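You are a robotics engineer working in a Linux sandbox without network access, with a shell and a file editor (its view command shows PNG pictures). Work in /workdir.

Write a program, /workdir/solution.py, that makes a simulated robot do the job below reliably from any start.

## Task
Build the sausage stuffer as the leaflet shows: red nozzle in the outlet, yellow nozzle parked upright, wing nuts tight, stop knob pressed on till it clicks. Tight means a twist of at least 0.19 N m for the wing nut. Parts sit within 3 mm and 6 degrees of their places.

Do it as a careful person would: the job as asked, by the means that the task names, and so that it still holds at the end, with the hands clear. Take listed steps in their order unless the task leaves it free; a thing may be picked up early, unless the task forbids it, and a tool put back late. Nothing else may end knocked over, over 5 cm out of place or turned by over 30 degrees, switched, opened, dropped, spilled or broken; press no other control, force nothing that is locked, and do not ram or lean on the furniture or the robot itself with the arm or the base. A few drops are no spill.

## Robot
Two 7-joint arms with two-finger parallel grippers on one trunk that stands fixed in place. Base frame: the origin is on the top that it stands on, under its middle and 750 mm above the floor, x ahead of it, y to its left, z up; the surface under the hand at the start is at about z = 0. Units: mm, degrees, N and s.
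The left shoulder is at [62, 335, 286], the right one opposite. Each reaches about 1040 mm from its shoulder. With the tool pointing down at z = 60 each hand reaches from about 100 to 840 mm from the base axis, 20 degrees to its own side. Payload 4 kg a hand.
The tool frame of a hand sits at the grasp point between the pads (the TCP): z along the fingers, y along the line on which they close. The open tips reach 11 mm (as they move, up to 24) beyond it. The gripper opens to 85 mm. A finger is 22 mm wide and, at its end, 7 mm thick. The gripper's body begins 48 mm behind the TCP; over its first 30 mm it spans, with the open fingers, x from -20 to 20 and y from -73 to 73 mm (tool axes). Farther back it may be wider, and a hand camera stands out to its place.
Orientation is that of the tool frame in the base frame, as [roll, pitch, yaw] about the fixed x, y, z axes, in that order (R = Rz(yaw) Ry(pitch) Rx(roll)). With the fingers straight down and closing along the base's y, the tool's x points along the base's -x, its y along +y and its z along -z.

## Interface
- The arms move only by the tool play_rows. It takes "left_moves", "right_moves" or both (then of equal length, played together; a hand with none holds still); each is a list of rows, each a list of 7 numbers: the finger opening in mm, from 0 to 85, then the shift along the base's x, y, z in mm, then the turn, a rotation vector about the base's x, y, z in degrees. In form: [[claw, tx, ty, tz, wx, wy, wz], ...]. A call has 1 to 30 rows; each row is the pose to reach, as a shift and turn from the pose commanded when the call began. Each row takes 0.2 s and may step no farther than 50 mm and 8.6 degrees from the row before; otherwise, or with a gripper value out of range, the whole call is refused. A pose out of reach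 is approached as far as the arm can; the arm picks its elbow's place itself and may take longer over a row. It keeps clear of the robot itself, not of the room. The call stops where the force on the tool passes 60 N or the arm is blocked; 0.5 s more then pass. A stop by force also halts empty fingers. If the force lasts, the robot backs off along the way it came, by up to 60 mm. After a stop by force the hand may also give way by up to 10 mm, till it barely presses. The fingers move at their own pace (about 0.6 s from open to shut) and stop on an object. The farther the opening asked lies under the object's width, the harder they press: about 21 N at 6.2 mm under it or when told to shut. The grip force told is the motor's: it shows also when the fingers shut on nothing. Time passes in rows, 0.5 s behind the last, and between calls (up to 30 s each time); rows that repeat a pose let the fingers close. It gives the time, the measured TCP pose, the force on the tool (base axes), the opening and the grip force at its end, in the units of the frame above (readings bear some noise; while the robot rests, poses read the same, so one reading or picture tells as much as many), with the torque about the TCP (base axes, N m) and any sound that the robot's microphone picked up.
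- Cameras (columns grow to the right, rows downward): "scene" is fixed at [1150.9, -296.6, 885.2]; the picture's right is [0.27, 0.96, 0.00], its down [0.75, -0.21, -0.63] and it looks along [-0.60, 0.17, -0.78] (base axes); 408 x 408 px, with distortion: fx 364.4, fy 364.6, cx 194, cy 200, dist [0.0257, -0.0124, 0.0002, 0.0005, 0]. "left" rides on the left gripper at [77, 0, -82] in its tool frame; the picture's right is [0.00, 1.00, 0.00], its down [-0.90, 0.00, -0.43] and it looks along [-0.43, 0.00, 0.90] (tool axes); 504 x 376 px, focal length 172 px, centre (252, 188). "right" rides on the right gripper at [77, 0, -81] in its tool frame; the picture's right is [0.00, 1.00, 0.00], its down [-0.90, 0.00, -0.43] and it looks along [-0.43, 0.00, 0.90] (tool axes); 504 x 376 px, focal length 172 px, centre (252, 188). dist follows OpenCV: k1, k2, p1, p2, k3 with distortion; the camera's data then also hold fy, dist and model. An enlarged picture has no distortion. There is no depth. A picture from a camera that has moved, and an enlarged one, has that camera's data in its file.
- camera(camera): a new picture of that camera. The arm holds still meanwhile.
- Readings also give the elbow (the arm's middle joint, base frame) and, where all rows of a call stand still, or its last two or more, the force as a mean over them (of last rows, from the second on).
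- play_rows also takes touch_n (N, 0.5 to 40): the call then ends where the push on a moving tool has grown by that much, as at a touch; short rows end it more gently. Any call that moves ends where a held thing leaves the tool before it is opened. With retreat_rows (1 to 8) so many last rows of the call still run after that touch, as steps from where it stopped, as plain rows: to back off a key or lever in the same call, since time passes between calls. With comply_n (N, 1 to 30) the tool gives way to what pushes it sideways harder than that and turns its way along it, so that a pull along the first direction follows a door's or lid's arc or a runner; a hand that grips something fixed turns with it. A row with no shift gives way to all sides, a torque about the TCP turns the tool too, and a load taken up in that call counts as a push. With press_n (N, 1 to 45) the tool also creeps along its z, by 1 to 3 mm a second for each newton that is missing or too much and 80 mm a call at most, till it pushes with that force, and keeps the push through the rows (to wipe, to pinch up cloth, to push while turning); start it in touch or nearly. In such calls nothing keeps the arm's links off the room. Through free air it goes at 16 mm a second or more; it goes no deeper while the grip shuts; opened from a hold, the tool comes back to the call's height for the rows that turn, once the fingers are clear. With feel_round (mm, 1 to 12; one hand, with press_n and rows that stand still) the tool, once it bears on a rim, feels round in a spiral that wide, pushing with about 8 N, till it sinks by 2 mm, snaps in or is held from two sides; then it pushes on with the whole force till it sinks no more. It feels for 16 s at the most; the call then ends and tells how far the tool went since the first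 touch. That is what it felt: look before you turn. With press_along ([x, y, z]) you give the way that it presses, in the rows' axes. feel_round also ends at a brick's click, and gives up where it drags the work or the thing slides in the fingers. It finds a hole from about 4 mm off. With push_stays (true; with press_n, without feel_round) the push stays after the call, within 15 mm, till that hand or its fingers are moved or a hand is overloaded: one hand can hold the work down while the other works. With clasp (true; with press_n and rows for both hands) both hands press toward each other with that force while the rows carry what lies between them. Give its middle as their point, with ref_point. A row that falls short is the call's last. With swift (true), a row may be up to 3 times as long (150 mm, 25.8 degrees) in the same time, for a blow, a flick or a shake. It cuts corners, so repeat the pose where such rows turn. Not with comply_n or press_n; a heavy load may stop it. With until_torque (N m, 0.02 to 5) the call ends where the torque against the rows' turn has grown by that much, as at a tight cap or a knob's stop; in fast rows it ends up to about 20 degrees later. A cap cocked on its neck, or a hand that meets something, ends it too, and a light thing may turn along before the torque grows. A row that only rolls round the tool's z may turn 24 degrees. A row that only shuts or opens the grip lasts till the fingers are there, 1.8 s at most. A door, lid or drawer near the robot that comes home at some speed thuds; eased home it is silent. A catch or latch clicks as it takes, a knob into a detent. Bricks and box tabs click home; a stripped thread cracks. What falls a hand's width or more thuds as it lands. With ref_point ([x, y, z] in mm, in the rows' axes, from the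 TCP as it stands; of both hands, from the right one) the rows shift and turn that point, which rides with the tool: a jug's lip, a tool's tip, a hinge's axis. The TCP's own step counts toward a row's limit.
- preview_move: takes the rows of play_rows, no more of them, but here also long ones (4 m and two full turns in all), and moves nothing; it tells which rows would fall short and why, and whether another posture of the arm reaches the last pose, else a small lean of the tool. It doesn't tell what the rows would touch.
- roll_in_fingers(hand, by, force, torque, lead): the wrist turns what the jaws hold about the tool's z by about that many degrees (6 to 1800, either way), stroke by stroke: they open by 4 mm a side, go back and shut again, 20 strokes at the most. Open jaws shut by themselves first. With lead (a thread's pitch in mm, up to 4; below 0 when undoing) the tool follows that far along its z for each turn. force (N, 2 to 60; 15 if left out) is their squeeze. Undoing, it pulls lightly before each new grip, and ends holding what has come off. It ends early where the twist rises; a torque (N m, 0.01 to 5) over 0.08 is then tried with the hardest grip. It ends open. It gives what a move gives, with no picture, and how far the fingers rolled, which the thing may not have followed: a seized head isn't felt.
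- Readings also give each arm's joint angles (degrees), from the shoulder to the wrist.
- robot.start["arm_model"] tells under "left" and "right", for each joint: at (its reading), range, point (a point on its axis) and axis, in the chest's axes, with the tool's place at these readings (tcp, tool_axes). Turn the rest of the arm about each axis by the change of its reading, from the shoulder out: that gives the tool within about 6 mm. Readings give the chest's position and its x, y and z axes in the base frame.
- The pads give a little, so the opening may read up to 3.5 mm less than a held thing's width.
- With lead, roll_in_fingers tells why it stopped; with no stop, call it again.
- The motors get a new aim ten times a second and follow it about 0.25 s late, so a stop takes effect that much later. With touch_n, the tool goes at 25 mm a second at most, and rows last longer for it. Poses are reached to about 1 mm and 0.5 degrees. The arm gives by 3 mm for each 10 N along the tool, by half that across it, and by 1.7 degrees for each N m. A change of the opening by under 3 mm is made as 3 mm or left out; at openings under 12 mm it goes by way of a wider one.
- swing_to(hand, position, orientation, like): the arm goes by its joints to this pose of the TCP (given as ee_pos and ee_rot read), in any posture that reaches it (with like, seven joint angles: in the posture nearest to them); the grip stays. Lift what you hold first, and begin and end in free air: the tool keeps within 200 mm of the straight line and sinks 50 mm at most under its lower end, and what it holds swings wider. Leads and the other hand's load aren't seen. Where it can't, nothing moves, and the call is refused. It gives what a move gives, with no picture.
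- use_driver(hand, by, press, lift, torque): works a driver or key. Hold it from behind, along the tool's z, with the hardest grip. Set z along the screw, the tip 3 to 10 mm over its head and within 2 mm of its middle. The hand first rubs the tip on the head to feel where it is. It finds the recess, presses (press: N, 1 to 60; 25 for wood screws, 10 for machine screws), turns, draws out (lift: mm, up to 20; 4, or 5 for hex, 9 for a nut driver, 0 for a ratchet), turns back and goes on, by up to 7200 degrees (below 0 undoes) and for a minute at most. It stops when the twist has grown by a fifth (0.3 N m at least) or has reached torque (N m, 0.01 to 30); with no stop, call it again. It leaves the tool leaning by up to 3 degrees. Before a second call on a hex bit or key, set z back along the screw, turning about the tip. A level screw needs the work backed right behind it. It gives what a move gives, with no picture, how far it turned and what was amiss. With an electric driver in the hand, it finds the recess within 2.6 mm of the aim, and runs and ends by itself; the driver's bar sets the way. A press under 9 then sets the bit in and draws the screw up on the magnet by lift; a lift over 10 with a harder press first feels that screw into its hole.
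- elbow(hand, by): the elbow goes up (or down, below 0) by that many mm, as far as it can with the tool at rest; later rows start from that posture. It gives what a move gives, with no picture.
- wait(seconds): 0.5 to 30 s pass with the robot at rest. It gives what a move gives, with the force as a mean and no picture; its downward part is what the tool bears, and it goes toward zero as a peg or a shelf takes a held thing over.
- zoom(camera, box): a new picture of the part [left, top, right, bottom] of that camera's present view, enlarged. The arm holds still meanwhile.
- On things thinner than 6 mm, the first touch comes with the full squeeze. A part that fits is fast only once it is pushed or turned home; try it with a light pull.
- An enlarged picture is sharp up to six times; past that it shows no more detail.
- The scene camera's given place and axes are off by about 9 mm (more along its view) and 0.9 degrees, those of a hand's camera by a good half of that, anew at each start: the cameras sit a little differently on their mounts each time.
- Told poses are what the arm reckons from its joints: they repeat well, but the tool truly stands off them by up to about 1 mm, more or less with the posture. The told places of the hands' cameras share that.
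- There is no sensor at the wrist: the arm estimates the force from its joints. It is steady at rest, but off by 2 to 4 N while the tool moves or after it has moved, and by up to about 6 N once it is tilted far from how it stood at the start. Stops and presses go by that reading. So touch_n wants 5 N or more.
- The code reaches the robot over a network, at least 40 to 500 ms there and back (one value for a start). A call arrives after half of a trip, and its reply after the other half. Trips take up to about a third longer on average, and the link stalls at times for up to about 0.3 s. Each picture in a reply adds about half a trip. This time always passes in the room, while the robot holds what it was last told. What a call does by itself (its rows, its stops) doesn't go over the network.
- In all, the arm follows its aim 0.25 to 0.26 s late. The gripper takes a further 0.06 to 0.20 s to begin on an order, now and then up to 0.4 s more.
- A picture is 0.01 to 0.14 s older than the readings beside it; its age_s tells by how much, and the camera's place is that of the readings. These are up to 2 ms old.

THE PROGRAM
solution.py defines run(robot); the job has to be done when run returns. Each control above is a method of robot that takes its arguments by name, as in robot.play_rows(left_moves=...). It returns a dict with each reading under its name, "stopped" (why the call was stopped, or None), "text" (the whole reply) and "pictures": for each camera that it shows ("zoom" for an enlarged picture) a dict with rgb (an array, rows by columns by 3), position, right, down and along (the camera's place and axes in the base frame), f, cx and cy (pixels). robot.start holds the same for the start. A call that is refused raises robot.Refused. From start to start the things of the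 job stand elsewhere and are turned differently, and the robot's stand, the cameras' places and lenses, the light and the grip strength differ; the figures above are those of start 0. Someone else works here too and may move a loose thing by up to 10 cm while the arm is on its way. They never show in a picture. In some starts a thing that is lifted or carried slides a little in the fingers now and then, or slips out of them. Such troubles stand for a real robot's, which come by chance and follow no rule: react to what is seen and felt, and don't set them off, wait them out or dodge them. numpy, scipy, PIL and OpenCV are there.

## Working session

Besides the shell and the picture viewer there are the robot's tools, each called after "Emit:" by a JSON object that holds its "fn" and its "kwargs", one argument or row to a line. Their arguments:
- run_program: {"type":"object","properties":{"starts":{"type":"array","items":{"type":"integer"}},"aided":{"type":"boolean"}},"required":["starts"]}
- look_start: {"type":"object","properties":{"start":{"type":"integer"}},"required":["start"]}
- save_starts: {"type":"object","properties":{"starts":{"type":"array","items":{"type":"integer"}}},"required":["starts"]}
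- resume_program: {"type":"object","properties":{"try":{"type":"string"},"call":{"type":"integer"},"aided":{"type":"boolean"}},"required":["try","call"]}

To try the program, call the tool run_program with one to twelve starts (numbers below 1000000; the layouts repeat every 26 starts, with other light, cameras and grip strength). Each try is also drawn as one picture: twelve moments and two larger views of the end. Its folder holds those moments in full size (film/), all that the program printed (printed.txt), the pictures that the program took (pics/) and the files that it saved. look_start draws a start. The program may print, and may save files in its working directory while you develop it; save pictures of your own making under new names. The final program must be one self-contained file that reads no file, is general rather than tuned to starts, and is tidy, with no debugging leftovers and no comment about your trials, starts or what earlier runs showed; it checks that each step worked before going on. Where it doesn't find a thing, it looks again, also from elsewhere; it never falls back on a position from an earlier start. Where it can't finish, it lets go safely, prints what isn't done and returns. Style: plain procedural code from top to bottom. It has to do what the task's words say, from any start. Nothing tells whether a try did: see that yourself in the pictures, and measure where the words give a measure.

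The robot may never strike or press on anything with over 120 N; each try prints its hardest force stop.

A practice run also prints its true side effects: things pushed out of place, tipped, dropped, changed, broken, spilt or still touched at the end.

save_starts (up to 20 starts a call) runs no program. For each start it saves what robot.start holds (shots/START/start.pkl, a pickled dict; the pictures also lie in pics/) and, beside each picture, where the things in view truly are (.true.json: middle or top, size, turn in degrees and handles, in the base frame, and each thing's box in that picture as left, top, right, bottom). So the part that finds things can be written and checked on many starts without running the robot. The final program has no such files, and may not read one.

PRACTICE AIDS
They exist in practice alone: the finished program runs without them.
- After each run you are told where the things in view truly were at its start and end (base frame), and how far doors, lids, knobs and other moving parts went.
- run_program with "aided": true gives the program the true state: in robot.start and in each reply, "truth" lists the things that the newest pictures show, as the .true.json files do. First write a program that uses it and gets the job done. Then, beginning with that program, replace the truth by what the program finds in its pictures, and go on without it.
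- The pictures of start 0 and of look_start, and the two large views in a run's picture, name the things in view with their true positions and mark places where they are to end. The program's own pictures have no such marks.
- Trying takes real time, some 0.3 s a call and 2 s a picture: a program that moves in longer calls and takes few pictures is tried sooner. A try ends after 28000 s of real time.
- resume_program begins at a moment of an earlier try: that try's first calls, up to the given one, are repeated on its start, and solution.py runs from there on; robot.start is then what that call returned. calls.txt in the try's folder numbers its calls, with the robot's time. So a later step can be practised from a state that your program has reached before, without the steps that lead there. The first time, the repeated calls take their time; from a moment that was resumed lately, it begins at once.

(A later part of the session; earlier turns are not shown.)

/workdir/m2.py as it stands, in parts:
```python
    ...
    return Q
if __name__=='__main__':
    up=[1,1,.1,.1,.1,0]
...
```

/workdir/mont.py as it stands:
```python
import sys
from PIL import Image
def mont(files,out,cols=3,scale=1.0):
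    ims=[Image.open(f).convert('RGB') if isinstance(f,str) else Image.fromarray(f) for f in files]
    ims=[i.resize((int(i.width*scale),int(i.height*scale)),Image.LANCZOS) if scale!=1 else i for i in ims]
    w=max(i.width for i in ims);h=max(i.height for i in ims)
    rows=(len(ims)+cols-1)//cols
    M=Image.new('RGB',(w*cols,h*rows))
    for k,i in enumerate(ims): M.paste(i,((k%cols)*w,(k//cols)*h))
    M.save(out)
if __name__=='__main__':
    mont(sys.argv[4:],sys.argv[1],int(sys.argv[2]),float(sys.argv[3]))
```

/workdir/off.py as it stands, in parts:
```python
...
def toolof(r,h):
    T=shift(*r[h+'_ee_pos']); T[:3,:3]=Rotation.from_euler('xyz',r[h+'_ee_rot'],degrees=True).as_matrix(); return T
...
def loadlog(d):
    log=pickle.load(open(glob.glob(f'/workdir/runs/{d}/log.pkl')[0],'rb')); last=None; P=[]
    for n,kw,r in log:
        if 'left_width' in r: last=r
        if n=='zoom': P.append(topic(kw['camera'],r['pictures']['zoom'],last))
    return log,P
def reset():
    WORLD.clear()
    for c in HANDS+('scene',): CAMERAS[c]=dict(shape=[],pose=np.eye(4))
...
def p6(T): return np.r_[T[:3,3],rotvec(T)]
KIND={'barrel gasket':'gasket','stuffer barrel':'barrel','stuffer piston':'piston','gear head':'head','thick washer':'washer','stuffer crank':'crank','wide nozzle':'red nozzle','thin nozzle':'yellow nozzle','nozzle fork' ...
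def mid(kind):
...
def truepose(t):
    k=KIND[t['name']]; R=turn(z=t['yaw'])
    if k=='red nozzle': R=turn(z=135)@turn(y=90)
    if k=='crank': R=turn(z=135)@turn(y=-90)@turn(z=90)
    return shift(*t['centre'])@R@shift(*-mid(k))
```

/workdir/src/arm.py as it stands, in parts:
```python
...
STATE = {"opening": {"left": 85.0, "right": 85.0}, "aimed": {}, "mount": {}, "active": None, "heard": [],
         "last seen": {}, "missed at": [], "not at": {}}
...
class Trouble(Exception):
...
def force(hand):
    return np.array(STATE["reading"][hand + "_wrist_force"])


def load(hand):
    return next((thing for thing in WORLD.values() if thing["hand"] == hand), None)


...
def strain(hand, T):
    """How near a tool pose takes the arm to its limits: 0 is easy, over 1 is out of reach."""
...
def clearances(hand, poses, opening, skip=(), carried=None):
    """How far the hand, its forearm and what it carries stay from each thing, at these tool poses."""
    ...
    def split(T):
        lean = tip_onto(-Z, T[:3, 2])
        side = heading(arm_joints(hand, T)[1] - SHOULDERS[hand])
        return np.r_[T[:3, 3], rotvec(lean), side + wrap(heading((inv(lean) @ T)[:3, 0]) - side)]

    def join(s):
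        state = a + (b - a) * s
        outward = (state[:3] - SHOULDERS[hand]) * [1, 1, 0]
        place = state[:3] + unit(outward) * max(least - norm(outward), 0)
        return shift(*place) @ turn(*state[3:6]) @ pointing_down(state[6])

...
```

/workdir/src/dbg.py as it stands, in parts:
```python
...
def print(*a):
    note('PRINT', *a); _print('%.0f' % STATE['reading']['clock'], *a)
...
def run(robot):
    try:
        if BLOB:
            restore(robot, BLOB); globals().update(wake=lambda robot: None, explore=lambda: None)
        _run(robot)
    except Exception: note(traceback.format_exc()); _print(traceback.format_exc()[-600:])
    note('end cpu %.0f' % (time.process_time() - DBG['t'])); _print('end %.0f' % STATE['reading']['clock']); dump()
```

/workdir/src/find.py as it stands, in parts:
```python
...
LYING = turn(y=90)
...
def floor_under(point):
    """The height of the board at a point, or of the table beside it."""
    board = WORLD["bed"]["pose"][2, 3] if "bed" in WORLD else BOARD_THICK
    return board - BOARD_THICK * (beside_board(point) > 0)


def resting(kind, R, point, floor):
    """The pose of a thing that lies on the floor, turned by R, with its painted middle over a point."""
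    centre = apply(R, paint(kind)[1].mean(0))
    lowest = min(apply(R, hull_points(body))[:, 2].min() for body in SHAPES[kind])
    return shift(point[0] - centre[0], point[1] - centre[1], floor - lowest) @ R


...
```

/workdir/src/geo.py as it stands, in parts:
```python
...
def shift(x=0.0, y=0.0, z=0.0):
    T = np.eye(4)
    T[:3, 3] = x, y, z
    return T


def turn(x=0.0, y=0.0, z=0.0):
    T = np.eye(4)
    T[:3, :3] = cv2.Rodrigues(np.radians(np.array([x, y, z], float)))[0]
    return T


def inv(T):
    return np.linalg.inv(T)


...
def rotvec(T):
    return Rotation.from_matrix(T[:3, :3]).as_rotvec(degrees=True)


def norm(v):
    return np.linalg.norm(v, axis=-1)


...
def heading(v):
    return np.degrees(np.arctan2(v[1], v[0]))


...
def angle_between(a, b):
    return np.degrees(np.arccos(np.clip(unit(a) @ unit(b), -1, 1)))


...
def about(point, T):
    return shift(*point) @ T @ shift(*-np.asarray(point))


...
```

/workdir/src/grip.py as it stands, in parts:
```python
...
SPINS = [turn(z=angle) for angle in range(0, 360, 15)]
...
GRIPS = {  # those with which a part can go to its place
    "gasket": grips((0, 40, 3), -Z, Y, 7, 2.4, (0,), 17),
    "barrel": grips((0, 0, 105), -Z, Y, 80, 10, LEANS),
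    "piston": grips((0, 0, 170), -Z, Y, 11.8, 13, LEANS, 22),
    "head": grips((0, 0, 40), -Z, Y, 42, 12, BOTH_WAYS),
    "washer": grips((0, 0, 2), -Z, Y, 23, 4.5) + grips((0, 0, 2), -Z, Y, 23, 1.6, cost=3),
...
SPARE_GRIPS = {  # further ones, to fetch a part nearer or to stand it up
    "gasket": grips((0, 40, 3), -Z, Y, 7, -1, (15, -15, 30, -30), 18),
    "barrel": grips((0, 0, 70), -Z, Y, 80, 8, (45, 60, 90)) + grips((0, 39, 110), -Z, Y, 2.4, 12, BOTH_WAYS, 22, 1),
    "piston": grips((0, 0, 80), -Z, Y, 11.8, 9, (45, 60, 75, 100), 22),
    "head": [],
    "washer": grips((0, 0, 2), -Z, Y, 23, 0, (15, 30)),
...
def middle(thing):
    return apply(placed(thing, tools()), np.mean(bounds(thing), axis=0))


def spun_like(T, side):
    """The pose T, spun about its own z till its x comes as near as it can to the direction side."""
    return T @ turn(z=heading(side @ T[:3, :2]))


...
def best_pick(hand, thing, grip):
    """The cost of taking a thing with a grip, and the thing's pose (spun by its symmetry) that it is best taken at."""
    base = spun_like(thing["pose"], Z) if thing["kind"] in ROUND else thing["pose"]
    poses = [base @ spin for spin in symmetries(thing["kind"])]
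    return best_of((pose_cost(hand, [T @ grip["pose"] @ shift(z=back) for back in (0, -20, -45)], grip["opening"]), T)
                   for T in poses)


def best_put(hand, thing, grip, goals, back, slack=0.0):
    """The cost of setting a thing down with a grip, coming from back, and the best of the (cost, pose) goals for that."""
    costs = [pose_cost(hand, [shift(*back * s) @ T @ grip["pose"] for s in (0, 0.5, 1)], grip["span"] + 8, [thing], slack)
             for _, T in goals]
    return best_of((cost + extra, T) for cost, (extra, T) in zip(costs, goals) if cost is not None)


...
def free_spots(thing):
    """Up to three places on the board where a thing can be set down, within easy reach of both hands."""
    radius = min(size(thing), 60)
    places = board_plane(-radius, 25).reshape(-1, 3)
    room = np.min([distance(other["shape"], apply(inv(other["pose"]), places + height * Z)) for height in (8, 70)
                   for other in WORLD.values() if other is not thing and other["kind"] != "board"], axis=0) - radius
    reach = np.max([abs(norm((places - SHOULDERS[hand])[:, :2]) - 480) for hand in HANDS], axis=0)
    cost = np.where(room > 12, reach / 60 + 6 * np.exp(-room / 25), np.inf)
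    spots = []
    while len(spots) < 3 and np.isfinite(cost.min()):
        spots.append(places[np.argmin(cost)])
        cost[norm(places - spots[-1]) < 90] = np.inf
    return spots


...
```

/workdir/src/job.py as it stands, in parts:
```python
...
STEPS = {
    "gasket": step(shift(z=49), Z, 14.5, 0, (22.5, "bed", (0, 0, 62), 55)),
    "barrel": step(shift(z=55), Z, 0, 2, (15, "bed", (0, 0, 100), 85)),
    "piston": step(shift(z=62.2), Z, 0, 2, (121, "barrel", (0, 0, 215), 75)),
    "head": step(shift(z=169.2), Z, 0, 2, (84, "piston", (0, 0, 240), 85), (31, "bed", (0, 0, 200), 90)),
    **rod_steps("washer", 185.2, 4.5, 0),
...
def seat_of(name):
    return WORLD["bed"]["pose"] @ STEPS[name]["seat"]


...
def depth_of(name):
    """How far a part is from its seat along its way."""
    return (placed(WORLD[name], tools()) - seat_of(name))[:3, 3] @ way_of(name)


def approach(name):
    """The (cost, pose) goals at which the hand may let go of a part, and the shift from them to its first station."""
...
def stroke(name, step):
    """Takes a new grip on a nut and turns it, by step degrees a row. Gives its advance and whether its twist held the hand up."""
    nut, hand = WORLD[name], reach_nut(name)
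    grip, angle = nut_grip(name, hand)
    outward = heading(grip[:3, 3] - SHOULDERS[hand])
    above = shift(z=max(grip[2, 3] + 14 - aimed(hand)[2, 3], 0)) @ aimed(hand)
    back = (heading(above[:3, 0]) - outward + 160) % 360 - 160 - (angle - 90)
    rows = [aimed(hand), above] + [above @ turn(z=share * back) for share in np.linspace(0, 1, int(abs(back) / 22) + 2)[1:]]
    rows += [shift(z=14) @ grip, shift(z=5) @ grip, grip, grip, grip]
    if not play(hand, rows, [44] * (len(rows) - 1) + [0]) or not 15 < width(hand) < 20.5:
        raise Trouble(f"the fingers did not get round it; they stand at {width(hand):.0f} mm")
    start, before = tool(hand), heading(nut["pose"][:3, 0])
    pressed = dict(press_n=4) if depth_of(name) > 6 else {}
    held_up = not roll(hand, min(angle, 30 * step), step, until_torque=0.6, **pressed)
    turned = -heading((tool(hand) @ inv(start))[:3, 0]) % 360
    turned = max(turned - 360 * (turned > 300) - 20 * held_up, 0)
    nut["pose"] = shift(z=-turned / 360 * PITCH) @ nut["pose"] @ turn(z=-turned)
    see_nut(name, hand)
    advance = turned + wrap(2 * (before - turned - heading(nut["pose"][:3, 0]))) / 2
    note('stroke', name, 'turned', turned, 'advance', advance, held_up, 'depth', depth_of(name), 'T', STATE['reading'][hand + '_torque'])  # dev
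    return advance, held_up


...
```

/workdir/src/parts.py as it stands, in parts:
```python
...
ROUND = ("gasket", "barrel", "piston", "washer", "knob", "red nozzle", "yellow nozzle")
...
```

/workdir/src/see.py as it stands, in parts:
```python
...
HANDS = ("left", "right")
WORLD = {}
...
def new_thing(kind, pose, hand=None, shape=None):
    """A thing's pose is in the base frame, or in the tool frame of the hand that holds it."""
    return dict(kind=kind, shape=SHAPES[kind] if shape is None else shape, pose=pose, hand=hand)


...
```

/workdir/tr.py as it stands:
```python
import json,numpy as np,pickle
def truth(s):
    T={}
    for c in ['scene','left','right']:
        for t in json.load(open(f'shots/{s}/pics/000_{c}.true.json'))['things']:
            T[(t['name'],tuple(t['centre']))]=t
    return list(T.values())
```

```bash
cd /workdir && python3 - <<'E'
from tr import truth
for s in (2,5,12,13,16):
    for t in truth(s):
        if t['name'] in('wing nut','stop knob','stuffer barrel'): print(s,{k:v for k,v in t.items() if k not in('box',)})
E
cat > sim.py <<'E'
# dry run of the control flow and the planner with a perfect robot and perfect sight
import os,sys; os.environ['SRC']='geo parts see find arm grip scene job'
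from off import *
import off
from tr import truth
G=vars(off); VERB=int(os.environ.get('V',0))
G['note']=lambda *a: (VERB or a[0] in('set down',)) and print('   ',*[('%.2f'%x) if isinstance(x,float) else x for x in a]); G['shot']=lambda *a: None
G['inbed']=lambda T: p6(inv(WORLD['bed']['pose'])@T)
class Fake:
    class Refused(Exception): pass
    def __init__(s,start): s.start=start; s.T={h:toolof(start,h) for h in HANDS}; s.w={h:85.0 for h in HANDS}; s.clock=0; s.span=0; s.calls=0
    def reply(s,stopped=None,text=''):
        r=dict(text=text,stopped=stopped,clock=s.clock); s.calls+=1
        for h in HANDS:
            r[h+'_ee_pos']=s.T[h][:3,3].tolist(); r[h+'_ee_rot']=Rotation.from_matrix(s.T[h][:3,:3]).as_euler('xyz',degrees=True).tolist()
            r[h+'_width']=s.w[h]; r[h+'_wrist_force']=[0,0,0]; r[h+'_torque']=[0,0,0]
        return r
    def wait(s,seconds): s.clock+=seconds; return s.reply()
    def zoom(s,camera,box): s.clock+=1; return dict(text='',stopped=None,pictures=dict(zoom=s.start['pictures'][camera]))
    def swing_to(s,hand,position,orientation,like):
        T=shift(*position); T[:3,:3]=Rotation.from_euler('xyz',orientation,degrees=True).as_matrix(); s.T[hand]=T; s.clock+=5; return s.reply()
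    def play_rows(s,**kw):
        h='left' if 'left_moves' in kw else 'right'; rows=kw[h+'_moves']; A=s.T[h]; prev=A; assert 1<=len(rows)<=30
        s.clock+=1
        for i,r in enumerate(rows):
            T=shift(*r[1:4])@about(A[:3,3],turn(*r[4:]))@A; d=rotvec(inv(prev)@T); m=norm((T-prev)[:3,3]); s.clock+=.2
            assert m<=50 and (norm(d)<=8.6 or (norm(d)<=24 and norm(d[:2])<.01 and m<.01)),(m,d)
            if strain(h,T)>1.1: print('   STRAIN',h,strain(h,T),p6(T))
            assert 0<=r[0]<=85
            prev=s.T[h]=T; s.w[h]=r[0] if r[0]>0 else s.span
            if 'until_torque' in kw and depth_of(s.nut)<0.6 and i>=1: return s.reply('torque')
            if kw.get('touch_n',0)>20 and i>=1: return s.reply('touch','heard: snap')
        return s.reply()
def odd(t):
    k=KIND[t['name']]; tilt=t.get('tilt',0)
    if k in('nut','knob','barrel') and tilt>8:
        R={'nut':turn(x=tilt) if tilt<70 else LYING@turn(z=22),'knob':LYING,'barrel':turn(x=tilt)}[k]
        return resting(k,turn(z=t['yaw'])@R,t['centre'],floor_under(np.array(t['centre'])))
    return truepose(t)
def seed(s):
    n={}; TR=sorted(truth(s),key=lambda t:t['name'] not in('stuffer bed','stuffer board'))
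    for t in TR:
        k=KIND[t['name']]; n[k]=n.get(k,0)+1
        WORLD[k+(' %d'%n[k] if k in('nut','washer') else '')]=new_thing(k,odd(t))
        if 'bed' in WORLD and 'board' in WORLD and 'holders' not in WORLD:
            B=WORLD['bed']['pose']; B[2,3]=12; WORLD['bed']['seat']=np.eye(4); WORLD['board']['pose']=B.copy(); WORLD['holders']=new_thing('holders',B.copy())
def stub_way(name,pics): WORLD[name]['pose']=spun_like(seat_of(name),WORLD[name]['pose'][:3,0]) if name!='crank' else seat_of(name); return 1.0
G.update(settle=lambda *a:1.0,settle_held=lambda *a:1.0,fit=lambda *a:None,match=lambda *a:1.0,narrow_down=lambda *a:None,fit_on_way=stub_way)
_take,_stroke,_tamp=take,stroke,tamp
def take2(name,plan,out):
    STATE['robot'].span=plan['grip']['span']; T=plan['pick']@plan['grip']['pose']
    G.setdefault('SUM',[]).append('%s%s:%.1f/%d'%(name[:2],plan['hand'][0].upper(),plan['cost'],angle_between(T[:3,2],-Z))); return _take(name,plan,out)
def stroke2(name,step): STATE['robot'].nut=name; STATE['robot'].span=18; return _stroke(name,step)
G.update(take=take2,stroke=stroke2)
def dry(s,change=None):
    reset(); STATE.update(opening={h:85.0 for h in HANDS},aimed={},active=None); G['SUM']=[]
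    robot=Fake(pickle.load(open(f'/workdir/shots/{s}/start.pkl','rb'))); G['explore']=lambda: (seed(s),change and change()) and None; t=time.time()
    def nosearch(name): raise SystemExit('search for '+name)
    G['search']=nosearch
    try: run(robot)
    except SystemExit as e: print(e)
    print(s,'clock %.0f calls %d cpu %.0f'%(robot.clock,robot.calls,time.time()-t),' '.join(G['SUM']),flush=True)
if __name__=='__main__':
    for s in map(int,sys.argv[1:]): dry(s)
E
python3 sim.py 20 2>&1 | tail -30
```

```text
2 {'name': 'stuffer barrel', 'centre': [543.0, -169.0, 72.0], 'size': [80.0, 80.0, 120.0], 'yaw': 42.0, 'tilt': 0, 'foot_top_z': [12.0, 132.0]}
2 {'name': 'wing nut', 'centre': [584.0, 140.0, 11.0], 'size': [18.0, 38.0, 21.0], 'yaw': 165.0, 'tilt': 0, 'foot_top_z': [0.0, 21.0]}
2 {'name': 'wing nut', 'centre': [340.0, -148.0, 8.0], 'size': [18.0, 38.0, 21.0], 'yaw': 136.0, 'tilt': 90, 'foot_top_z': [-7.0, 23.0]}
2 {'name': 'stop knob', 'centre': [652.0, 74.0, 13.0], 'size': [26.0, 26.0, 27.0], 'yaw': 131.0, 'tilt': 90, 'foot_top_z': [-5.0, 31.0]}
5 {'name': 'stuffer barrel', 'centre': [734.0, -498.0, 68.0], 'size': [80.0, 80.0, 120.0], 'yaw': -60.0, 'tilt': 15, 'foot_top_z': [-2.0, 139.0]}
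5 {'name': 'wing nut', 'centre': [331.0, 103.0, 23.0], 'size': [18.0, 38.0, 21.0], 'yaw': 163.0, 'tilt': 0, 'foot_top_z': [12.0, 33.0]}
5 {'name': 'wing nut', 'centre': [245.0, -57.0, 23.0], 'size': [18.0, 38.0, 21.0], 'yaw': 170.0, 'tilt': 0, 'foot_top_z': [12.0, 33.0]}
5 {'name': 'stop knob', 'centre': [474.0, -257.0, 26.0], 'size': [26.0, 26.0, 27.0], 'yaw': -107.0, 'tilt': 0, 'foot_top_z': [12.0, 39.0]}
12 {'name': 'stuffer barrel', 'centre': [645.0, -160.0, 72.0], 'size': [80.0, 80.0, 120.0], 'yaw': -138.0, 'tilt': 0, 'foot_top_z': [12.0, 132.0]}
12 {'name': 'wing nut', 'centre': [458.0, 327.0, 15.0], 'size': [18.0, 38.0, 21.0], 'yaw': -37.0, 'tilt': 57, 'foot_top_z': [-8.0, 38.0]}
12 {'name': 'wing nut', 'centre': [528.0, -70.0, 23.0], 'size': [18.0, 38.0, 21.0], 'yaw': -93.0, 'tilt': 0, 'foot_top_z': [12.0, 33.0]}
12 {'name': 'stop knob', 'centre': [564.0, -116.0, 26.0], 'size': [26.0, 26.0, 27.0], 'yaw': 179.0, 'tilt': 0, 'foot_top_z': [12.0, 39.0]}
13 {'name': 'stuffer barrel', 'centre': [646.0, -366.0, 72.0], 'size': [80.0, 80.0, 120.0], 'yaw': 9.0, 'tilt': 0, 'foot_top_z': [12.0, 132.0]}
13 {'name': 'wing nut', 'centre': [474.0, 113.0, 11.0], 'size': [18.0, 38.0, 21.0], 'yaw': 52.0, 'tilt': 0, 'foot_top_z': [0.0, 21.0]}
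13 {'name': 'wing nut', 'centre': [237.0, -177.0, 12.0], 'size': [18.0, 38.0, 21.0], 'yaw': -89.0, 'tilt': 13, 'foot_top_z': [-3.0, 27.0]}
13 {'name': 'stop knob', 'centre': [543.0, -273.0, 26.0], 'size': [26.0, 26.0, 27.0], 'yaw': 148.0, 'tilt': 0, 'foot_top_z': [12.0, 39.0]}
16 {'name': 'stuffer barrel', 'centre': [639.0, -217.0, 72.0], 'size': [80.0, 80.0, 120.0], 'yaw': 20.0, 'tilt': 0, 'foot_top_z': [12.0, 132.0]}
16 {'name': 'wing nut', 'centre': [641.0, 95.0, 11.0], 'size': [18.0, 38.0, 21.0], 'yaw': -19.0, 'tilt': 0, 'foot_top_z': [0.0, 21.0]}
16 {'name': 'wing nut', 'centre': [585.0, 154.0, 8.0], 'size': [18.0, 38.0, 21.0], 'yaw': 135.0, 'tilt': 90, 'foot_top_z': [-7.0, 23.0]}
16 {'name': 'stop knob', 'centre': [832.0, -242.0, 26.0], 'size': [26.0, 26.0, 27.0], 'yaw': 34.0, 'tilt': 0, 'foot_top_z': [12.0, 39.0]}
   STRAIN right 1.209042006564827 [ 476.2  -263.2   294.13    0.16  179.9    -0.  ]
   STRAIN right 1.2090705360134764 [ 476.2  -263.2   320.6     0.16  179.9    -0.  ]
   STRAIN right 1.2091121856957796 [ 476.2  -263.2   360.3     0.16  179.9    -0.  ]
   STRAIN right 1.2091399440214168 [ 476.2  -263.2   386.77    0.16  179.9    -0.  ]
   STRAIN right 1.209154035300814 [ 476.2  -263.2   400.      0.16  179.9    -0.  ]
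   STRAIN right 1.209154035300814 [ 476.2  -263.2   400.      0.16  179.9    -0.  ]
20 clock 670 calls 196 cpu 19 gaR:4.1/0 baR:1.4/0 piR:0.3/0 heR:0.8/0 waR:2.9/0 waR:2.6/0 nuR:2.7/0 nuR:4.0/0 knR:1.2/0 crR:8.7/14 reR:1.7/0 foR:3.1/14 yeR:0.9/0
```

```bash
cd /workdir && export OMP_NUM_THREADS=1 OPENBLAS_NUM_THREADS=1; (python3 sim.py $(seq 0 12) > /tmp/d1.txt 2>&1 & python3 sim.py $(seq 13 25) > /tmp/d2.txt 2>&1; wait); cat /tmp/d1.txt /tmp/d2.txt | grep -v STRAIN | cut -c1-230
```

```text
    set down nut 1 [193.5  -16.61  -2.    -0.     0.   165.  ] [193.5  -16.61   3.     0.     0.   165.  ]
    set down nut 2 [193.41 -16.56  -2.     0.     0.   105.  ] [193.41 -16.56   3.     0.     0.   105.  ]
0 clock 771 calls 230 cpu 22 gaR:3.5/0 baR:1.4/0 piR:2.8/14 heR:0.8/0 waR:2.6/0 waR:2.6/0 nuR:11.1/45 nuR:3.5/0 nuL:10.4/45 nuL:3.6/0 knL:2.4/14 crR:8.1/0 reR:1.1/0 foR:2.2/14 yeR:0.7/0
nut 2: the right hand has no clear way
nut 2: the right hand has no clear way
nut 2: the right hand has no clear way
nut 2: the right hand has no clear way
nut 2: the right hand has no clear way
nut 2: the right hand has no clear way
nut 2: the right hand has no clear way
nut 2: the right hand has no clear way
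Stopped: gave up on the nut 2. Not done: nut 2, tightening, knob, crank, red nozzle, fork, yellow nozzle.
1 clock 339 calls 106 cpu 16 gaR:3.9/0 baR:1.4/0 piR:0.3/0 heR:0.8/0 waR:2.7/0 waR:2.6/0 nuR:2.7/0 nuR:4.0/0 nuR:4.0/0 nuR:4.0/0 nuR:4.0/0 nuR:4.0/0 nuR:4.0/0 nuR:4.0/0 nuR:4.0/0
nut 1: no grip on it is free
search for nut 1
2 clock 234 calls 70 cpu 8 gaR:4.1/0 baR:1.4/0 piR:0.3/0 heR:0.8/0 waR:2.9/0 waR:2.7/0
3 clock 682 calls 199 cpu 18 gaR:3.4/0 baR:1.4/0 piR:0.5/0 heR:0.8/0 waL:3.1/0 waL:2.6/0 nuR:3.0/0 nuR:2.6/0 knR:3.2/14 crL:8.5/14 reR:1.8/14 foR:4.1/14 yeR:1.2/0
    set down nut 1 [218.59  83.56  -2.     0.    -0.   -75.  ] [218.59  83.56   3.     0.     0.   -75.  ]
4 clock 707 calls 211 cpu 21 gaR:4.0/0 baR:1.4/0 piR:0.3/0 heR:1.1/0 waR:2.9/0 waR:2.6/0 nuR:3.4/14 nuR:3.5/0 nuR:2.6/0 knR:1.2/0 crR:8.7/14 reR:1.3/0 foR:2.2/14 yeR:0.9/0
5 clock 683 calls 201 cpu 17 gaR:3.6/0 baR:1.6/14 piR:3.0/29 heR:0.8/0 waR:2.7/0 waR:2.6/0 nuR:2.6/0 nuL:3.0/0 knR:1.6/0 crR:7.8/0 reR:1.1/0 foR:2.2/14 yeR:0.7/0
    set down nut 1 [193.41  83.44  -2.    -0.    -0.   105.  ] [193.41  83.44   3.     0.     0.   105.  ]
    set down nut 2 [193.5  -41.61  -2.     0.    -0.   165.  ] [193.5  -41.61   3.     0.     0.   165.  ]
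6 clock 774 calls 229 cpu 26 gaR:4.2/0 baR:1.4/0 piR:0.3/0 heR:0.8/0 waR:2.9/0 waR:2.7/0 nuR:5.1/14 nuR:3.5/0 nuR:13.2/45 nuR:3.5/0 knL:2.7/14 crR:9.0/14 reR:1.3/0 foR:2.2/14 yeL:1.5/0
    set down nut 1 [168.59 -16.44  -2.    -0.    -0.   -75.  ] [168.59 -16.44   3.     0.     0.   -75.  ]
7 clock 718 calls 214 cpu 23 gaR:5.2/0 baR:1.4/0 piR:0.8/0 heR:0.8/0 waR:3.5/0 waR:2.9/0 nuR:3.5/14 nuR:3.6/0 nuR:2.7/0 knR:1.8/0 crR:9.2/11 reR:1.1/0 foR:2.2/14 yeR:0.9/0
red nozzle: no grip on it is free
search for red nozzle
8 clock 579 calls 171 cpu 22 gaR:4.0/0 baR:1.4/0 piR:0.3/0 heR:0.8/0 waR:2.9/0 waR:2.6/0 nuR:2.7/0 nuR:3.0/0 knL:2.9/14 crR:9.0/14
9 clock 684 calls 200 cpu 19 gaR:4.0/0 baR:1.4/0 piR:0.4/0 heR:0.8/0 waR:2.9/0 waR:2.6/0 nuR:3.5/0 nuR:5.0/0 knR:2.6/14 crR:8.7/14 reR:1.3/0 foR:2.2/14 yeR:0.9/0
    set down nut 1 [193.5  -41.61  -2.     0.     0.   165.  ] [193.5  -41.61   3.     0.     0.   165.  ]
nut 2: no grip on it is free
search for nut 2
10 clock 359 calls 105 cpu 15 gaR:4.3/0 baR:1.4/0 piR:0.5/0 heR:0.8/0 waL:3.1/0 waL:2.6/0 nuL:4.2/14 nuR:3.8/0
    set down nut 2 [268.5   33.61  -2.     0.     0.   -15.  ] [268.5   33.61   3.     0.     0.   -15.  ]
11 clock 736 calls 216 cpu 22 gaR:4.9/0 baR:1.4/0 piR:1.1/0 heR:0.8/0 waR:2.8/0 waR:2.6/0 nuR:2.8/0 nuL:5.4/14 nuR:3.8/0 knR:3.2/14 crR:8.6/14 reL:5.0/14 foR:2.6/14 yeR:0.9/0
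nut 1: no grip on it is free
search for nut 1
12 clock 231 calls 69 cpu 8 gaR:4.1/0 baR:1.4/0 piR:0.5/0 heR:0.8/0 waL:3.1/0 waL:2.6/0
    set down nut 1 [218.41 -66.56  -2.    -0.     0.   105.  ] [218.41 -66.56   3.     0.     0.   105.  ]
nut 2: no grip on it is free
search for nut 2
13 clock 365 calls 109 cpu 10 gaR:4.2/0 baR:1.4/0 piR:0.5/0 heR:0.8/0 waR:2.6/0 waR:2.6/0 nuL:11.3/45 nuR:3.8/0
14 clock 708 calls 205 cpu 20 gaR:4.0/0 baR:1.4/0 piR:0.5/0 heR:0.8/0 waL:3.2/0 waL:2.6/0 nuL:2.7/0 nuR:2.9/0 knL:2.6/0 crL:8.2/14 reR:1.8/14 foR:3.2/14 yeL:1.4/0
    set down nut 2 [-156.41   33.56   -2.     -0.     -0.    -70.  ] [-156.41   33.56    3.      0.      0.    -70.  ]
15 clock 728 calls 212 cpu 21 gaR:3.7/0 baR:1.4/0 piR:0.9/0 heR:0.8/0 waL:3.1/0 waL:2.6/0 nuL:4.0/0 nuL:11.2/45 nuL:3.7/0 knR:1.5/0 crL:8.5/14 reR:1.8/14 foR:3.2/14 yeR:1.0/0
nut 2: no grip on it is free
search for nut 2
16 clock 327 calls 96 cpu 8 gaR:4.5/0 baR:1.4/0 piR:0.7/0 heR:0.8/0 waR:2.9/0 waR:2.6/0 nuL:3.8/0
nut 1: no grip on it is free
search for nut 1
17 clock 226 calls 70 cpu 7 gaR:3.8/0 baR:1.4/0 piR:0.3/0 heR:0.8/0 waR:2.6/0 waR:2.6/0
18 clock 687 calls 202 cpu 19 gaR:3.7/0 baR:1.4/0 piR:1.7/14 heR:0.8/0 waR:2.7/0 waR:2.6/0 nuR:2.7/0 nuR:2.7/0 knL:1.5/0 crL:8.1/14 reR:1.8/14 foR:2.3/14 yeR:1.0/0
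    set down nut 2 [  18.41 -166.56   -2.     -0.     -0.    105.  ] [  18.41 -166.56    3.      0.      0.    105.  ]
19 clock 731 calls 216 cpu 19 gaR:3.9/0 baR:2.6/14 piR:0.3/0 heR:0.8/0 waR:2.7/0 waR:2.6/0 nuL:5.1/0 nuL:12.5/45 nuL:3.5/0 knR:1.5/0 crR:8.0/0 reR:1.5/14 foR:2.2/14 yeR:0.7/0
20 clock 670 calls 196 cpu 19 gaR:4.1/0 baR:1.4/0 piR:0.3/0 heR:0.8/0 waR:2.9/0 waR:2.6/0 nuR:2.7/0 nuR:4.0/0 knR:1.2/0 crR:8.7/14 reR:1.7/0 foR:3.1/14 yeR:0.9/0
21 clock 719 calls 206 cpu 21 gaR:4.3/0 baR:1.4/0 piR:0.5/0 heR:0.8/0 waL:3.1/0 waL:2.6/0 nuL:3.5/0 nuR:2.9/0 knR:2.5/14 crL:8.5/14 reR:1.8/14 foR:3.2/14 yeR:1.2/0
nut 1: no grip on it is free
search for nut 1
22 clock 231 calls 71 cpu 7 gaR:3.4/0 baR:1.4/0 piR:1.7/14 heR:0.8/0 waR:2.6/0 waR:2.6/0
    set down nut 1 [193.59  83.56  -2.     0.     0.   -75.  ] [193.59  83.56   3.     0.     0.   -75.  ]
23 clock 742 calls 220 cpu 24 gaR:3.9/0 baR:1.4/0 piR:0.3/0 heR:0.8/0 waR:2.7/0 waR:2.6/0 nuR:3.5/14 nuR:3.5/0 nuR:2.7/0 knL:1.7/0 crL:8.1/14 reR:1.9/14 foR:2.2/14 yeL:1.6/0
nut 1: no grip on it is free
search for nut 1
24 clock 236 calls 70 cpu 8 gaR:4.1/0 baR:1.4/0 piR:1.3/14 heR:0.9/0 waR:2.6/0 waR:2.6/0
nut 2: the right hand has no clear way
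nut 2: the right hand has no clear way
nut 2: the right hand has no clear way
nut 2: the right hand has no clear way
nut 2: the right hand has no clear way
nut 2: the right hand has no clear way
nut 2: the right hand has no clear way
nut 2: the right hand has no clear way
Stopped: gave up on the nut 2. Not done: nut 2, tightening, knob, crank, red nozzle, fork, yellow nozzle.
25 clock 340 calls 107 cpu 29 gaR:4.0/0 baR:1.4/0 piR:0.3/0 heR:0.8/0 waR:2.9/0 waR:2.6/0 nuR:3.1/0 nuR:6.2/14 nuR:6.2/14 nuR:6.2/14 nuR:6.2/14 nuR:6.2/14 nuR:6.2/14 nuR:6.2/14 nuR:6.2/14
```

```bash
cd /workdir && cat > why.py <<'E'
from sim import *
def setup(s,upto):
    reset(); STATE.update(opening={h:85.0 for h in HANDS},aimed={},active=None); STATE['reading']=pickle.load(open(f'/workdir/shots/{s}/start.pkl','rb')); seed(s)
    for n in STEPS:
        if n==upto: break
        WORLD[n]['pose']=seat_of(n); WORLD[n]['seat']=STEPS[n]['seat']
def blockers(hand,T,opening):
    out=[]
    for n,t in list(WORLD.items()):
        r=clearances(hand,[T@shift(z=b) for b in(0,-20,-45)],opening,[o for o in WORLD.values() if o is not t])
        if len(r)>2 and r[2]<0: out.append('%s %.1f'%(n,r[2]))
    r=clearances(hand,[T@shift(z=b) for b in(0,-20,-45)],opening,list(WORLD.values()))
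    if r[0]<0: out.append('table %.1f'%r[0])
    if r[1]<0: out.append('trunk %.1f'%r[1])
    return out
def why(s,name,spare=False):
    setup(s,name); th=WORLD[name]; print('==',s,name,'at',middle(th),'bed',inbed(th['pose']))
    for g in GRIPS[th['kind']]+(SPARE_GRIPS[th['kind']] if spare else []):
        for h in HANDS:
            base=spun_like(th['pose'],Z) if th['kind'] in ROUND else th['pose']
            for S in ([np.eye(4)] if th['kind'] not in ROUND else SPINS[::6]):
                T=base@S@g['pose']; lean=angle_between(T[:3,2],-Z); st=max(strain(h,T@shift(z=b)) for b in(0,-45))
                if lean<66 and st<1.3: print(' ',h,'span',g['span'],'lean %d cam %d strain %.2f'%(lean,heading(T[:3,0]),st),blockers(h,T,g['opening']))
inbed=G['inbed']
if __name__=='__main__':
    for a in sys.argv[1:]:
        s,n=a.split(':'); why(int(s),n.replace('_',' '))
E
python3 why.py 0:nut_1 0:nut_2 4:nut_1 6:nut_1 6:nut_2 7:nut_1 10:nut_1 10:nut_2 11:nut_2 13:nut_1 15:nut_2 17:nut_1 19:nut_2 22:nut_1 23:nut_1 24:nut_1 2>&1 | cut -c1-200
```

```text
== 0 nut 1 at [524.  41.  23.] bed [  78.18 -169.      0.5     0.      0.    -24.  ]
  left span 18 lean 0 cam -159 strain 0.34 ['holders -5.0', 'fork -3.9']
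  right span 18 lean 0 cam -159 strain 1.04 ['holders -5.0', 'fork -3.9']
  left span 18 lean 0 cam 21 strain 0.00 ['holders -4.7', 'fork -3.4']
  right span 18 lean 0 cam 21 strain 0.00 ['holders -4.7', 'fork -3.4']
== 0 nut 2 at [560. 105.  11.] bed [  97.97 -239.71  -11.5     0.      0.    -58.  ]
  left span 18 lean 0 cam 167 strain 1.17 ['board -4.2']
  right span 18 lean 0 cam 167 strain 0.31 ['board -4.2']
  left span 18 lean 0 cam -12 strain 0.00 ['board -4.2']
  right span 18 lean 0 cam -12 strain 0.14 ['board -4.2']
== 4 nut 1 at [ 514. -180.   23.] bed [-120.52   43.84    0.5    -0.     -0.   -105.  ]
  left span 18 lean 0 cam 120 strain 1.17 ['barrel -6.4', 'head -13.2']
  right span 18 lean 0 cam 120 strain 0.00 ['barrel -6.4', 'head -13.2']
  left span 18 lean 0 cam -59 strain 0.47 ['head -0.5']
  right span 18 lean 0 cam -59 strain 0.00 ['head -0.5']
== 6 nut 1 at [ 548. -125.   23.] bed [-105.67  -19.09    0.5     0.      0.     38.  ]
  left span 18 lean 0 cam -97 strain 0.24 ['head -11.4']
  right span 18 lean 0 cam -97 strain 0.20 ['head -11.4']
  left span 18 lean 0 cam 83 strain 0.32 ['head -11.4']
  right span 18 lean 0 cam 83 strain 0.00 ['head -11.4']
== 6 nut 2 at [721.   0.  11.] bed [-139.61 -229.81  -11.5    -0.     -0.   -109.  ]
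  left span 18 lean 0 cam 116 strain 1.27 ['board -5.9']
  right span 18 lean 0 cam 116 strain 1.27 ['board -5.9']
  left span 18 lean 0 cam -64 strain 1.27 ['board -5.9']
  right span 18 lean 0 cam -64 strain 1.27 ['board -5.9']
== 7 nut 1 at [ 533. -211.   23.] bed [-106.38   52.33    0.5    -0.     -0.   -139.  ]
  left span 18 lean 0 cam 86 strain 1.01 ['barrel -7.6', 'head -13.7']
  right span 18 lean 0 cam 86 strain 0.00 ['barrel -7.6', 'head -13.7']
  left span 18 lean 0 cam -93 strain 1.01 ['head -9.5']
  right span 18 lean 0 cam -93 strain 0.00 ['head -9.5']
== 10 nut 1 at [527. 165.  23.] bed [  64.03 -159.1     0.5     0.      0.     90.  ]
  left span 18 lean 0 cam -45 strain 0.00 ['yellow nozzle -2.9']
  right span 18 lean 0 cam -45 strain 0.44 ['yellow nozzle -2.9']
  left span 18 lean 0 cam 135 strain 0.90 ['yellow nozzle -2.9']
  right span 18 lean 0 cam 135 strain 0.44 ['yellow nozzle -2.9']
== 10 nut 2 at [481. 313.  11.] bed [ 201.21 -231.22  -11.5     0.      0.    -76.  ]
  left span 18 lean 0 cam 149 strain 0.83 ['board -5.9']
  left span 18 lean 0 cam -30 strain 0.05 ['board -5.9']
== 11 nut 2 at [454. 202.  11.] bed [ 291.72 -234.05  -11.5    -0.     -0.   -157.  ]
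  left span 18 lean 0 cam 68 strain 0.09 ['board -1.3']
  right span 18 lean 0 cam 68 strain 0.14 ['board -1.3']
  left span 18 lean 0 cam -111 strain 0.09 ['board -1.3']
  right span 18 lean 0 cam -111 strain 1.11 ['board -1.3']
== 13 nut 1 at [474. 113.  11.] bed [ 214.65 -234.76  -11.5     0.      0.    -83.  ]
  left span 18 lean 0 cam 142 strain 1.20 ['board -4.2']
  right span 18 lean 0 cam 142 strain 0.00 ['board -4.2']
  left span 18 lean 0 cam -37 strain 0.00 ['board -4.2']
  right span 18 lean 0 cam -37 strain 0.00 ['board -4.2']
== 15 nut 2 at [658. 141.  11.] bed [ -45.57 -234.76  -11.5     0.      0.    140.  ]
  left span 18 lean 0 cam 4 strain 0.00 ['board -4.2']
  left span 18 lean 0 cam -175 strain 0.94 ['board -4.2']
== 17 nut 1 at [474.  86.  23.] bed [ 145.35 -165.46    0.5     0.      0.      0.  ]
  left span 18 lean 0 cam -135 strain 0.00 ['holders -4.9', 'fork -3.8']
  left span 18 lean 0 cam 45 strain 0.00 ['holders -4.9', 'fork -3.8']
  right span 18 lean 0 cam 45 strain 0.00 ['holders -4.9', 'fork -3.8']
== 19 nut 2 at [431. 289.  11.] bed [ 218.89 -229.1   -11.5     0.      0.    -45.  ]
  left span 18 lean 0 cam 180 strain 1.27 ['board -5.9']
  right span 18 lean 0 cam 180 strain 1.04 ['board -5.9']
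  left span 18 lean 0 cam 0 strain 0.35 ['board -5.9']
  right span 18 lean 0 cam 0 strain 1.04 ['board -5.9']
== 22 nut 1 at [ 764. -113.   11.] bed [-250.63 -230.52  -11.5     0.      0.     88.  ]
  right span 18 lean 0 cam -46 strain 1.23 ['board -5.9']
  right span 18 lean 0 cam 133 strain 1.23 ['board -5.9']
== 23 nut 1 at [ 479. -138.   23.] bed [-116.99   38.89    0.5     0.      0.    -71.  ]
  left span 18 lean 0 cam 154 strain 0.95 ['barrel -8.0', 'head -10.0', 'washer 1 -2.4']
  right span 18 lean 0 cam 154 strain 0.38 ['barrel -8.0', 'head -10.0', 'washer 1 -2.4']
  left span 18 lean 0 cam -25 strain 0.00 ['head -4.1']
  right span 18 lean 0 cam -25 strain 0.00 ['head -4.1']
== 24 nut 1 at [529. 126.  11.] bed [ 134.74 -232.64  -11.5    -0.     -0.   -140.  ]
  left span 18 lean 0 cam 85 strain 0.00 ['board -5.3']
  right span 18 lean 0 cam 85 strain 0.01 ['board -5.3']
  left span 18 lean 0 cam -95 strain 0.00 ['board -5.3']
  right span 18 lean 0 cam -95 strain 0.59 ['board -5.3']
```

```bash
cd /workdir && python3 why.py 1:nut_2 25:nut_2 8:red_nozzle 13:nut_2 2:nut_1 2:nut_2 12:nut_1 16:nut_2 2>&1 | cut -c1-200; python3 - <<'E'
import sys; sys.path.insert(0,'/workdir')
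from why import *
for s in range(26):
    setup(s,'gasket'); B=WORLD['bed']['pose']
    print(s,'bed',B[:2,3].round(),round(heading(B[:3,0])),' '.join('%s(%d,%d)'%(n[:2],*inbed(WORLD[n]['pose'])[:2]) for n in ('head','barrel','piston','crank','red nozzle','yellow nozzle','gasket','fork','washer 1','washer 2','knob','nut 1','nut 2','leaflet') if n in WORLD))
E
```

```text
== 1 nut 2 at [535.  60.  23.] bed [ -16.58 -140.71    0.5     0.      0.     64.  ]
  left span 18 lean 0 cam -71 strain 0.00 []
  right span 18 lean 0 cam -71 strain 0.01 []
  left span 18 lean 0 cam 109 strain 0.58 []
  right span 18 lean 0 cam 109 strain 0.00 []
== 25 nut 2 at [ 359. -131.   23.] bed [  23.73  118.79    0.5    -0.     -0.   -113.  ]
  left span 18 lean 0 cam 112 strain 1.19 ['bed -4.8', 'head -8.1', 'washer 1 -6.6', 'nut 1 -5.0']
  right span 18 lean 0 cam 112 strain 0.32 ['bed -4.8', 'head -8.1', 'washer 1 -6.6', 'nut 1 -5.0']
  left span 18 lean 0 cam -68 strain 0.00 ['bed -4.8', 'head -8.1', 'washer 1 -6.6', 'nut 1 -5.0']
  right span 18 lean 0 cam -68 strain 0.32 ['bed -4.8', 'head -8.1', 'washer 1 -6.6', 'nut 1 -5.0']
== 8 red nozzle at [338. 278.  34.] bed [ 270.28 -155.56   22.      0.     90.      0.  ]
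  left span 21.6 lean 0 cam 135 strain 0.81 []
  right span 21.6 lean 0 cam 135 strain 0.33 []
  left span 21.6 lean 0 cam -45 strain 0.81 []
  right span 21.6 lean 0 cam -45 strain 0.33 []
  left span 21.6 lean 14 cam 135 strain 1.06 []
  right span 21.6 lean 14 cam 135 strain 0.00 []
  left span 21.6 lean 14 cam -45 strain 0.04 []
  right span 21.6 lean 14 cam -45 strain 0.00 []
  right span 21.6 lean 14 cam 135 strain 0.90 []
  right span 21.6 lean 14 cam -45 strain 0.90 []
  left span 21.6 lean 29 cam 135 strain 1.17 []
  right span 21.6 lean 29 cam 135 strain 0.00 []
  left span 21.6 lean 29 cam -44 strain 0.00 []
  right span 21.6 lean 29 cam -44 strain 0.00 []
  left span 21.6 lean 45 cam 135 strain 1.21 []
  right span 21.6 lean 45 cam 135 strain 0.18 []
  left span 21.6 lean 45 cam -44 strain 0.00 ['holders -9.0']
  right span 21.6 lean 45 cam -44 strain 0.00 ['holders -9.0']
== 13 nut 2 at [ 236.71 -176.97   12.26] bed [175.75 136.37  -9.98   6.23  15.41 135.28]
  left span 18 lean 12 cam 1 strain 0.00 ['board -5.9']
  left span 18 lean 12 cam -178 strain 0.00 ['board -5.9']
== 2 nut 1 at [584. 140.  11.] bed [  56.26 -231.93  -11.5     0.      0.     30.  ]
  left span 18 lean 0 cam -105 strain 0.00 ['board -4.2']
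  right span 18 lean 0 cam -105 strain 0.76 ['board -4.2']
  left span 18 lean 0 cam 74 strain 0.00 ['board -4.2']
  right span 18 lean 0 cam 74 strain 0.76 ['board -4.2']
== 2 nut 2 at [ 338.71 -146.86    8.97] bed [ 16.36 144.18  -3.03  16.49  88.98  18.04]
== 12 nut 1 at [457.14 325.91  15.32] bed [ 228.44 -232.2    -2.39    5.77  -82.49 -151.93]
  right span 18 lean 57 cam 53 strain 1.29 ['board -3.5', 'holders -1.9', 'red nozzle -3.3']
  left span 18 lean 57 cam -126 strain 0.28 ['board -12.5', 'holders -2.4', 'red nozzle -3.3', 'table -32.3']
  right span 18 lean 57 cam -126 strain 0.00 ['board -12.5', 'holders -2.4', 'red nozzle -3.3', 'table -32.3']
== 16 nut 2 at [583.73 155.16   8.97] bed [  56.67 -242.45   -3.03   17.26   88.79   17.26]
0 bed [ 460. -134.] 135 he(348,5) ba(-228,18) pi(-347,-171) cr(-199,-174) re(269,-154) ye(237,-128) ga(-372,-45) fo(108,-169) wa(-124,-169) wa(-69,-169) kn(25,-124) nu(78,-168) nu(97,-239) le(-229,270)
1 bed [424. -28.] 135 he(340,7) ba(-166,57) pi(-360,74) cr(-199,-174) re(269,-154) ye(35,-226) ga(-372,-45) fo(107,-170) wa(-125,-170) wa(-70,-170) kn(-450,-1) nu(-168,-28) nu(-16,-140) le(-235,266)
2 bed [460. -64.] 135 he(313,66) ba(-133,15) pi(-250,4) cr(-199,-175) re(270,-155) ye(206,-110) ga(-372,-45) fo(108,-169) wa(-124,-169) wa(-69,-169) kn(-50,-232) nu(56,-231) nu(16,144) le(-251,241)
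3 bed [460.   7.] 135 he(273,32) ba(-179,-4) pi(-312,65) cr(-199,-174) re(269,-154) ye(67,-128) ga(-371,-44) fo(108,-169) wa(-124,-169) wa(-69,-169) kn(-355,-159) nu(-273,-19) nu(251,-87) le(-230,250)
4 bed [460. -64.] 135 he(372,127) ba(-225,0) pi(-359,74) cr(-199,-175) re(270,-155) ye(389,-64) ga(-372,-45) fo(108,-169) wa(-124,-169) wa(-69,-169) kn(158,14) nu(-120,43) nu(239,-53) le(-242,264)
5 bed [ 460. -134.] 135 he(379,65) ba(-455,48) pi(-373,-152) cr(-199,-174) re(269,-154) ye(-132,-99) ga(-372,-45) fo(108,-169) wa(-124,-169) wa(-69,-169) kn(-97,77) nu(258,-76) nu(206,97) le(-237,235)
6 bed [460. -64.] 135 he(389,-2) ba(-213,44) pi(-356,59) cr(-199,-175) re(270,-155) ye(45,-241) ga(-372,-45) fo(108,-169) wa(-124,-169) wa(-69,-169) kn(-37,-118) nu(-105,-19) nu(-139,-229) le(-246,237)
7 bed [495. -99.] 135 he(343,45) ba(-259,1) pi(-360,75) cr(-199,-174) re(269,-154) ye(201,-103) ga(-372,-45) fo(107,-170) wa(-125,-170) wa(-70,-170) kn(27,-137) nu(-106,52) nu(158,88) le(-211,273)
8 bed [460. -64.] 135 he(301,-11) ba(-164,-31) pi(-359,74) cr(-199,-175) re(270,-155) ye(154,-24) ga(-372,-45) fo(108,-169) wa(-124,-169) wa(-69,-169) kn(-2,-116) nu(-270,-32) nu(133,119) le(-239,227)
9 bed [460. -64.] 135 he(319,22) ba(-134,11) pi(-262,-31) cr(-199,-175) re(270,-155) ye(214,67) ga(-372,-45) fo(108,-169) wa(-124,-169) wa(-69,-169) kn(-366,-121) nu(145,-8) nu(238,-145) le(-213,259)
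10 bed [460.   7.] 135 he(359,46) ba(-194,-12) pi(-348,54) cr(-199,-175) re(269,-154) ye(64,-227) ga(-372,-45) fo(108,-169) wa(-124,-169) wa(-69,-169) kn(-222,60) nu(64,-159) nu(201,-231) le(-216,264)
11 bed [ 495. -170.] 135 he(288,49) ba(-162,41) pi(-360,74) cr(-199,-175) re(270,-155) ye(176,-35) ga(-372,-45) fo(107,-170) wa(-125,-170) wa(-70,-170) kn(-450,8) nu(-294,-35) nu(291,-234) le(-200,255)
12 bed [460.   7.] 135 he(287,10) ba(-249,-12) pi(-359,74) cr(-199,-175) re(269,-154) ye(435,21) ga(-372,-45) fo(108,-169) wa(-124,-169) wa(-69,-169) kn(-160,13) nu(228,-232) nu(-102,6) le(-240,224)
13 bed [ 460. -205.] 135 he(258,-12) ba(-245,-17) pi(-359,74) cr(-199,-174) re(269,-154) ye(71,-156) ga(-372,-45) fo(108,-169) wa(-124,-169) wa(-69,-169) kn(-107,-10) nu(214,-234) nu(175,136) le(-201,261)
14 bed [460.   7.] 135 he(349,99) ba(-181,-8) pi(-360,75) cr(-199,-174) re(269,-154) ye(203,-227) ga(-371,-44) fo(108,-169) wa(-124,-169) wa(-69,-169) kn(23,-230) nu(-121,-117) nu(213,14) le(-235,243)
15 bed [460.   7.] 135 he(292,63) ba(-184,31) pi(-409,67) cr(-199,-175) re(269,-154) ye(180,-115) ga(-372,-45) fo(108,-169) wa(-124,-169) wa(-69,-169) kn(-263,-9) nu(150,-6) nu(-45,-234) le(-201,246)
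16 bed [460. -64.] 135 he(247,-20) ba(-235,-18) pi(-389,55) cr(-199,-175) re(270,-155) ye(425,63) ga(-371,-44) fo(108,-169) wa(-124,-169) wa(-69,-169) kn(-389,-137) nu(-15,-240) nu(56,-242) le(-243,264)
17 bed [ 460. -134.] 135 he(379,74) ba(-163,-10) pi(-341,60) cr(-199,-174) re(269,-154) ye(234,-162) ga(-372,-45) fo(108,-169) wa(-124,-169) wa(-69,-169) kn(149,9) nu(145,-165) nu(160,149) le(-199,265)
18 bed [424. -28.] 135 he(276,-9) ba(-132,-3) pi(-361,-149) cr(-199,-174) re(269,-154) ye(35,-152) ga(-372,-45) fo(107,-170) wa(-125,-170) wa(-70,-170) kn(-18,-243) nu(138,90) nu(-170,96) le(-206,241)
19 bed [424. -28.] 135 he(309,27) ba(-362,-166) pi(-360,74) cr(-199,-174) re(269,-154) ye(237,-84) ga(-372,-45) fo(107,-170) wa(-125,-170) wa(-70,-170) kn(-278,-44) nu(271,-248) nu(218,-229) le(-217,248)
20 bed [460. -64.] 135 he(367,73) ba(-254,-23) pi(-359,74) cr(-199,-175) re(270,-155) ye(208,28) ga(-372,-45) fo(108,-169) wa(-124,-169) wa(-69,-169) kn(-162,96) nu(47,-159) nu(231,-31) le(-219,250)
21 bed [460.   7.] 135 he(215,103) ba(-133,-26) pi(-332,49) cr(-199,-175) re(269,-154) ye(152,-125) ga(-372,-45) fo(108,-169) wa(-124,-169) wa(-69,-169) kn(-336,-135) nu(5,-240) nu(234,-25) le(-225,253)
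22 bed [424. -99.] 135 he(324,22) ba(-208,51) pi(-372,-152) cr(-199,-175) re(269,-154) ye(156,-205) ga(-372,-45) fo(107,-170) wa(-125,-170) wa(-70,-170) kn(160,-103) nu(-250,-230) nu(-209,-33) le(-240,265)
23 bed [424. -28.] 135 he(237,26) ba(-241,-3) pi(-360,74) cr(-199,-174) re(269,-154) ye(284,-210) ga(-372,-45) fo(107,-170) wa(-125,-170) wa(-70,-170) kn(9,-239) nu(-116,38) nu(176,-87) le(-242,254)
24 bed [ 460. -134.] 135 he(225,44) ba(-155,37) pi(-420,59) cr(-199,-174) re(269,-154) ye(175,-84) ga(-372,-45) fo(108,-169) wa(-124,-169) wa(-69,-169) kn(-331,-127) nu(134,-232) nu(-20,-152) le(-214,255)
25 bed [460. -64.] 135 he(372,58) ba(-184,19) pi(-359,74) cr(-199,-175) re(270,-155) ye(298,-91) ga(-372,-45) fo(108,-169) wa(-124,-169) wa(-69,-169) kn(135,19) nu(-91,85) nu(23,118) le(-230,272)
```

```bash
cd /workdir && python3 - <<'E'
import sys; sys.path.insert(0,'/workdir')
from why import *
setup(8,'red nozzle'); th=WORLD['red nozzle']; goals,back=approach('red nozzle')
for g in GRIPS['red nozzle'][:6]:
    for h in HANDS:
        a=best_pick(h,th,g); b=best_put(h,th,g,goals,back)
        print(h,a and round(a[0],1),b and round(b[0],1))
T=[T for c,T in goals if (T@GRIPS['red nozzle'][0]['pose'])[2,2]<-.99][0]@GRIPS['red nozzle'][0]['pose']
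print(blockers('right',shift(*back)@T,30))
E
```

```text
left 1.1 None
right 0.9 None
left 1.1 None
right 0.9 None
left 2.0 None
right 0.9 None
left 0.9 None
right 0.9 None
left 2.7 None
right 1.3 None
left 2.7 None
right 1.9 None
['yellow nozzle -3.0']
```

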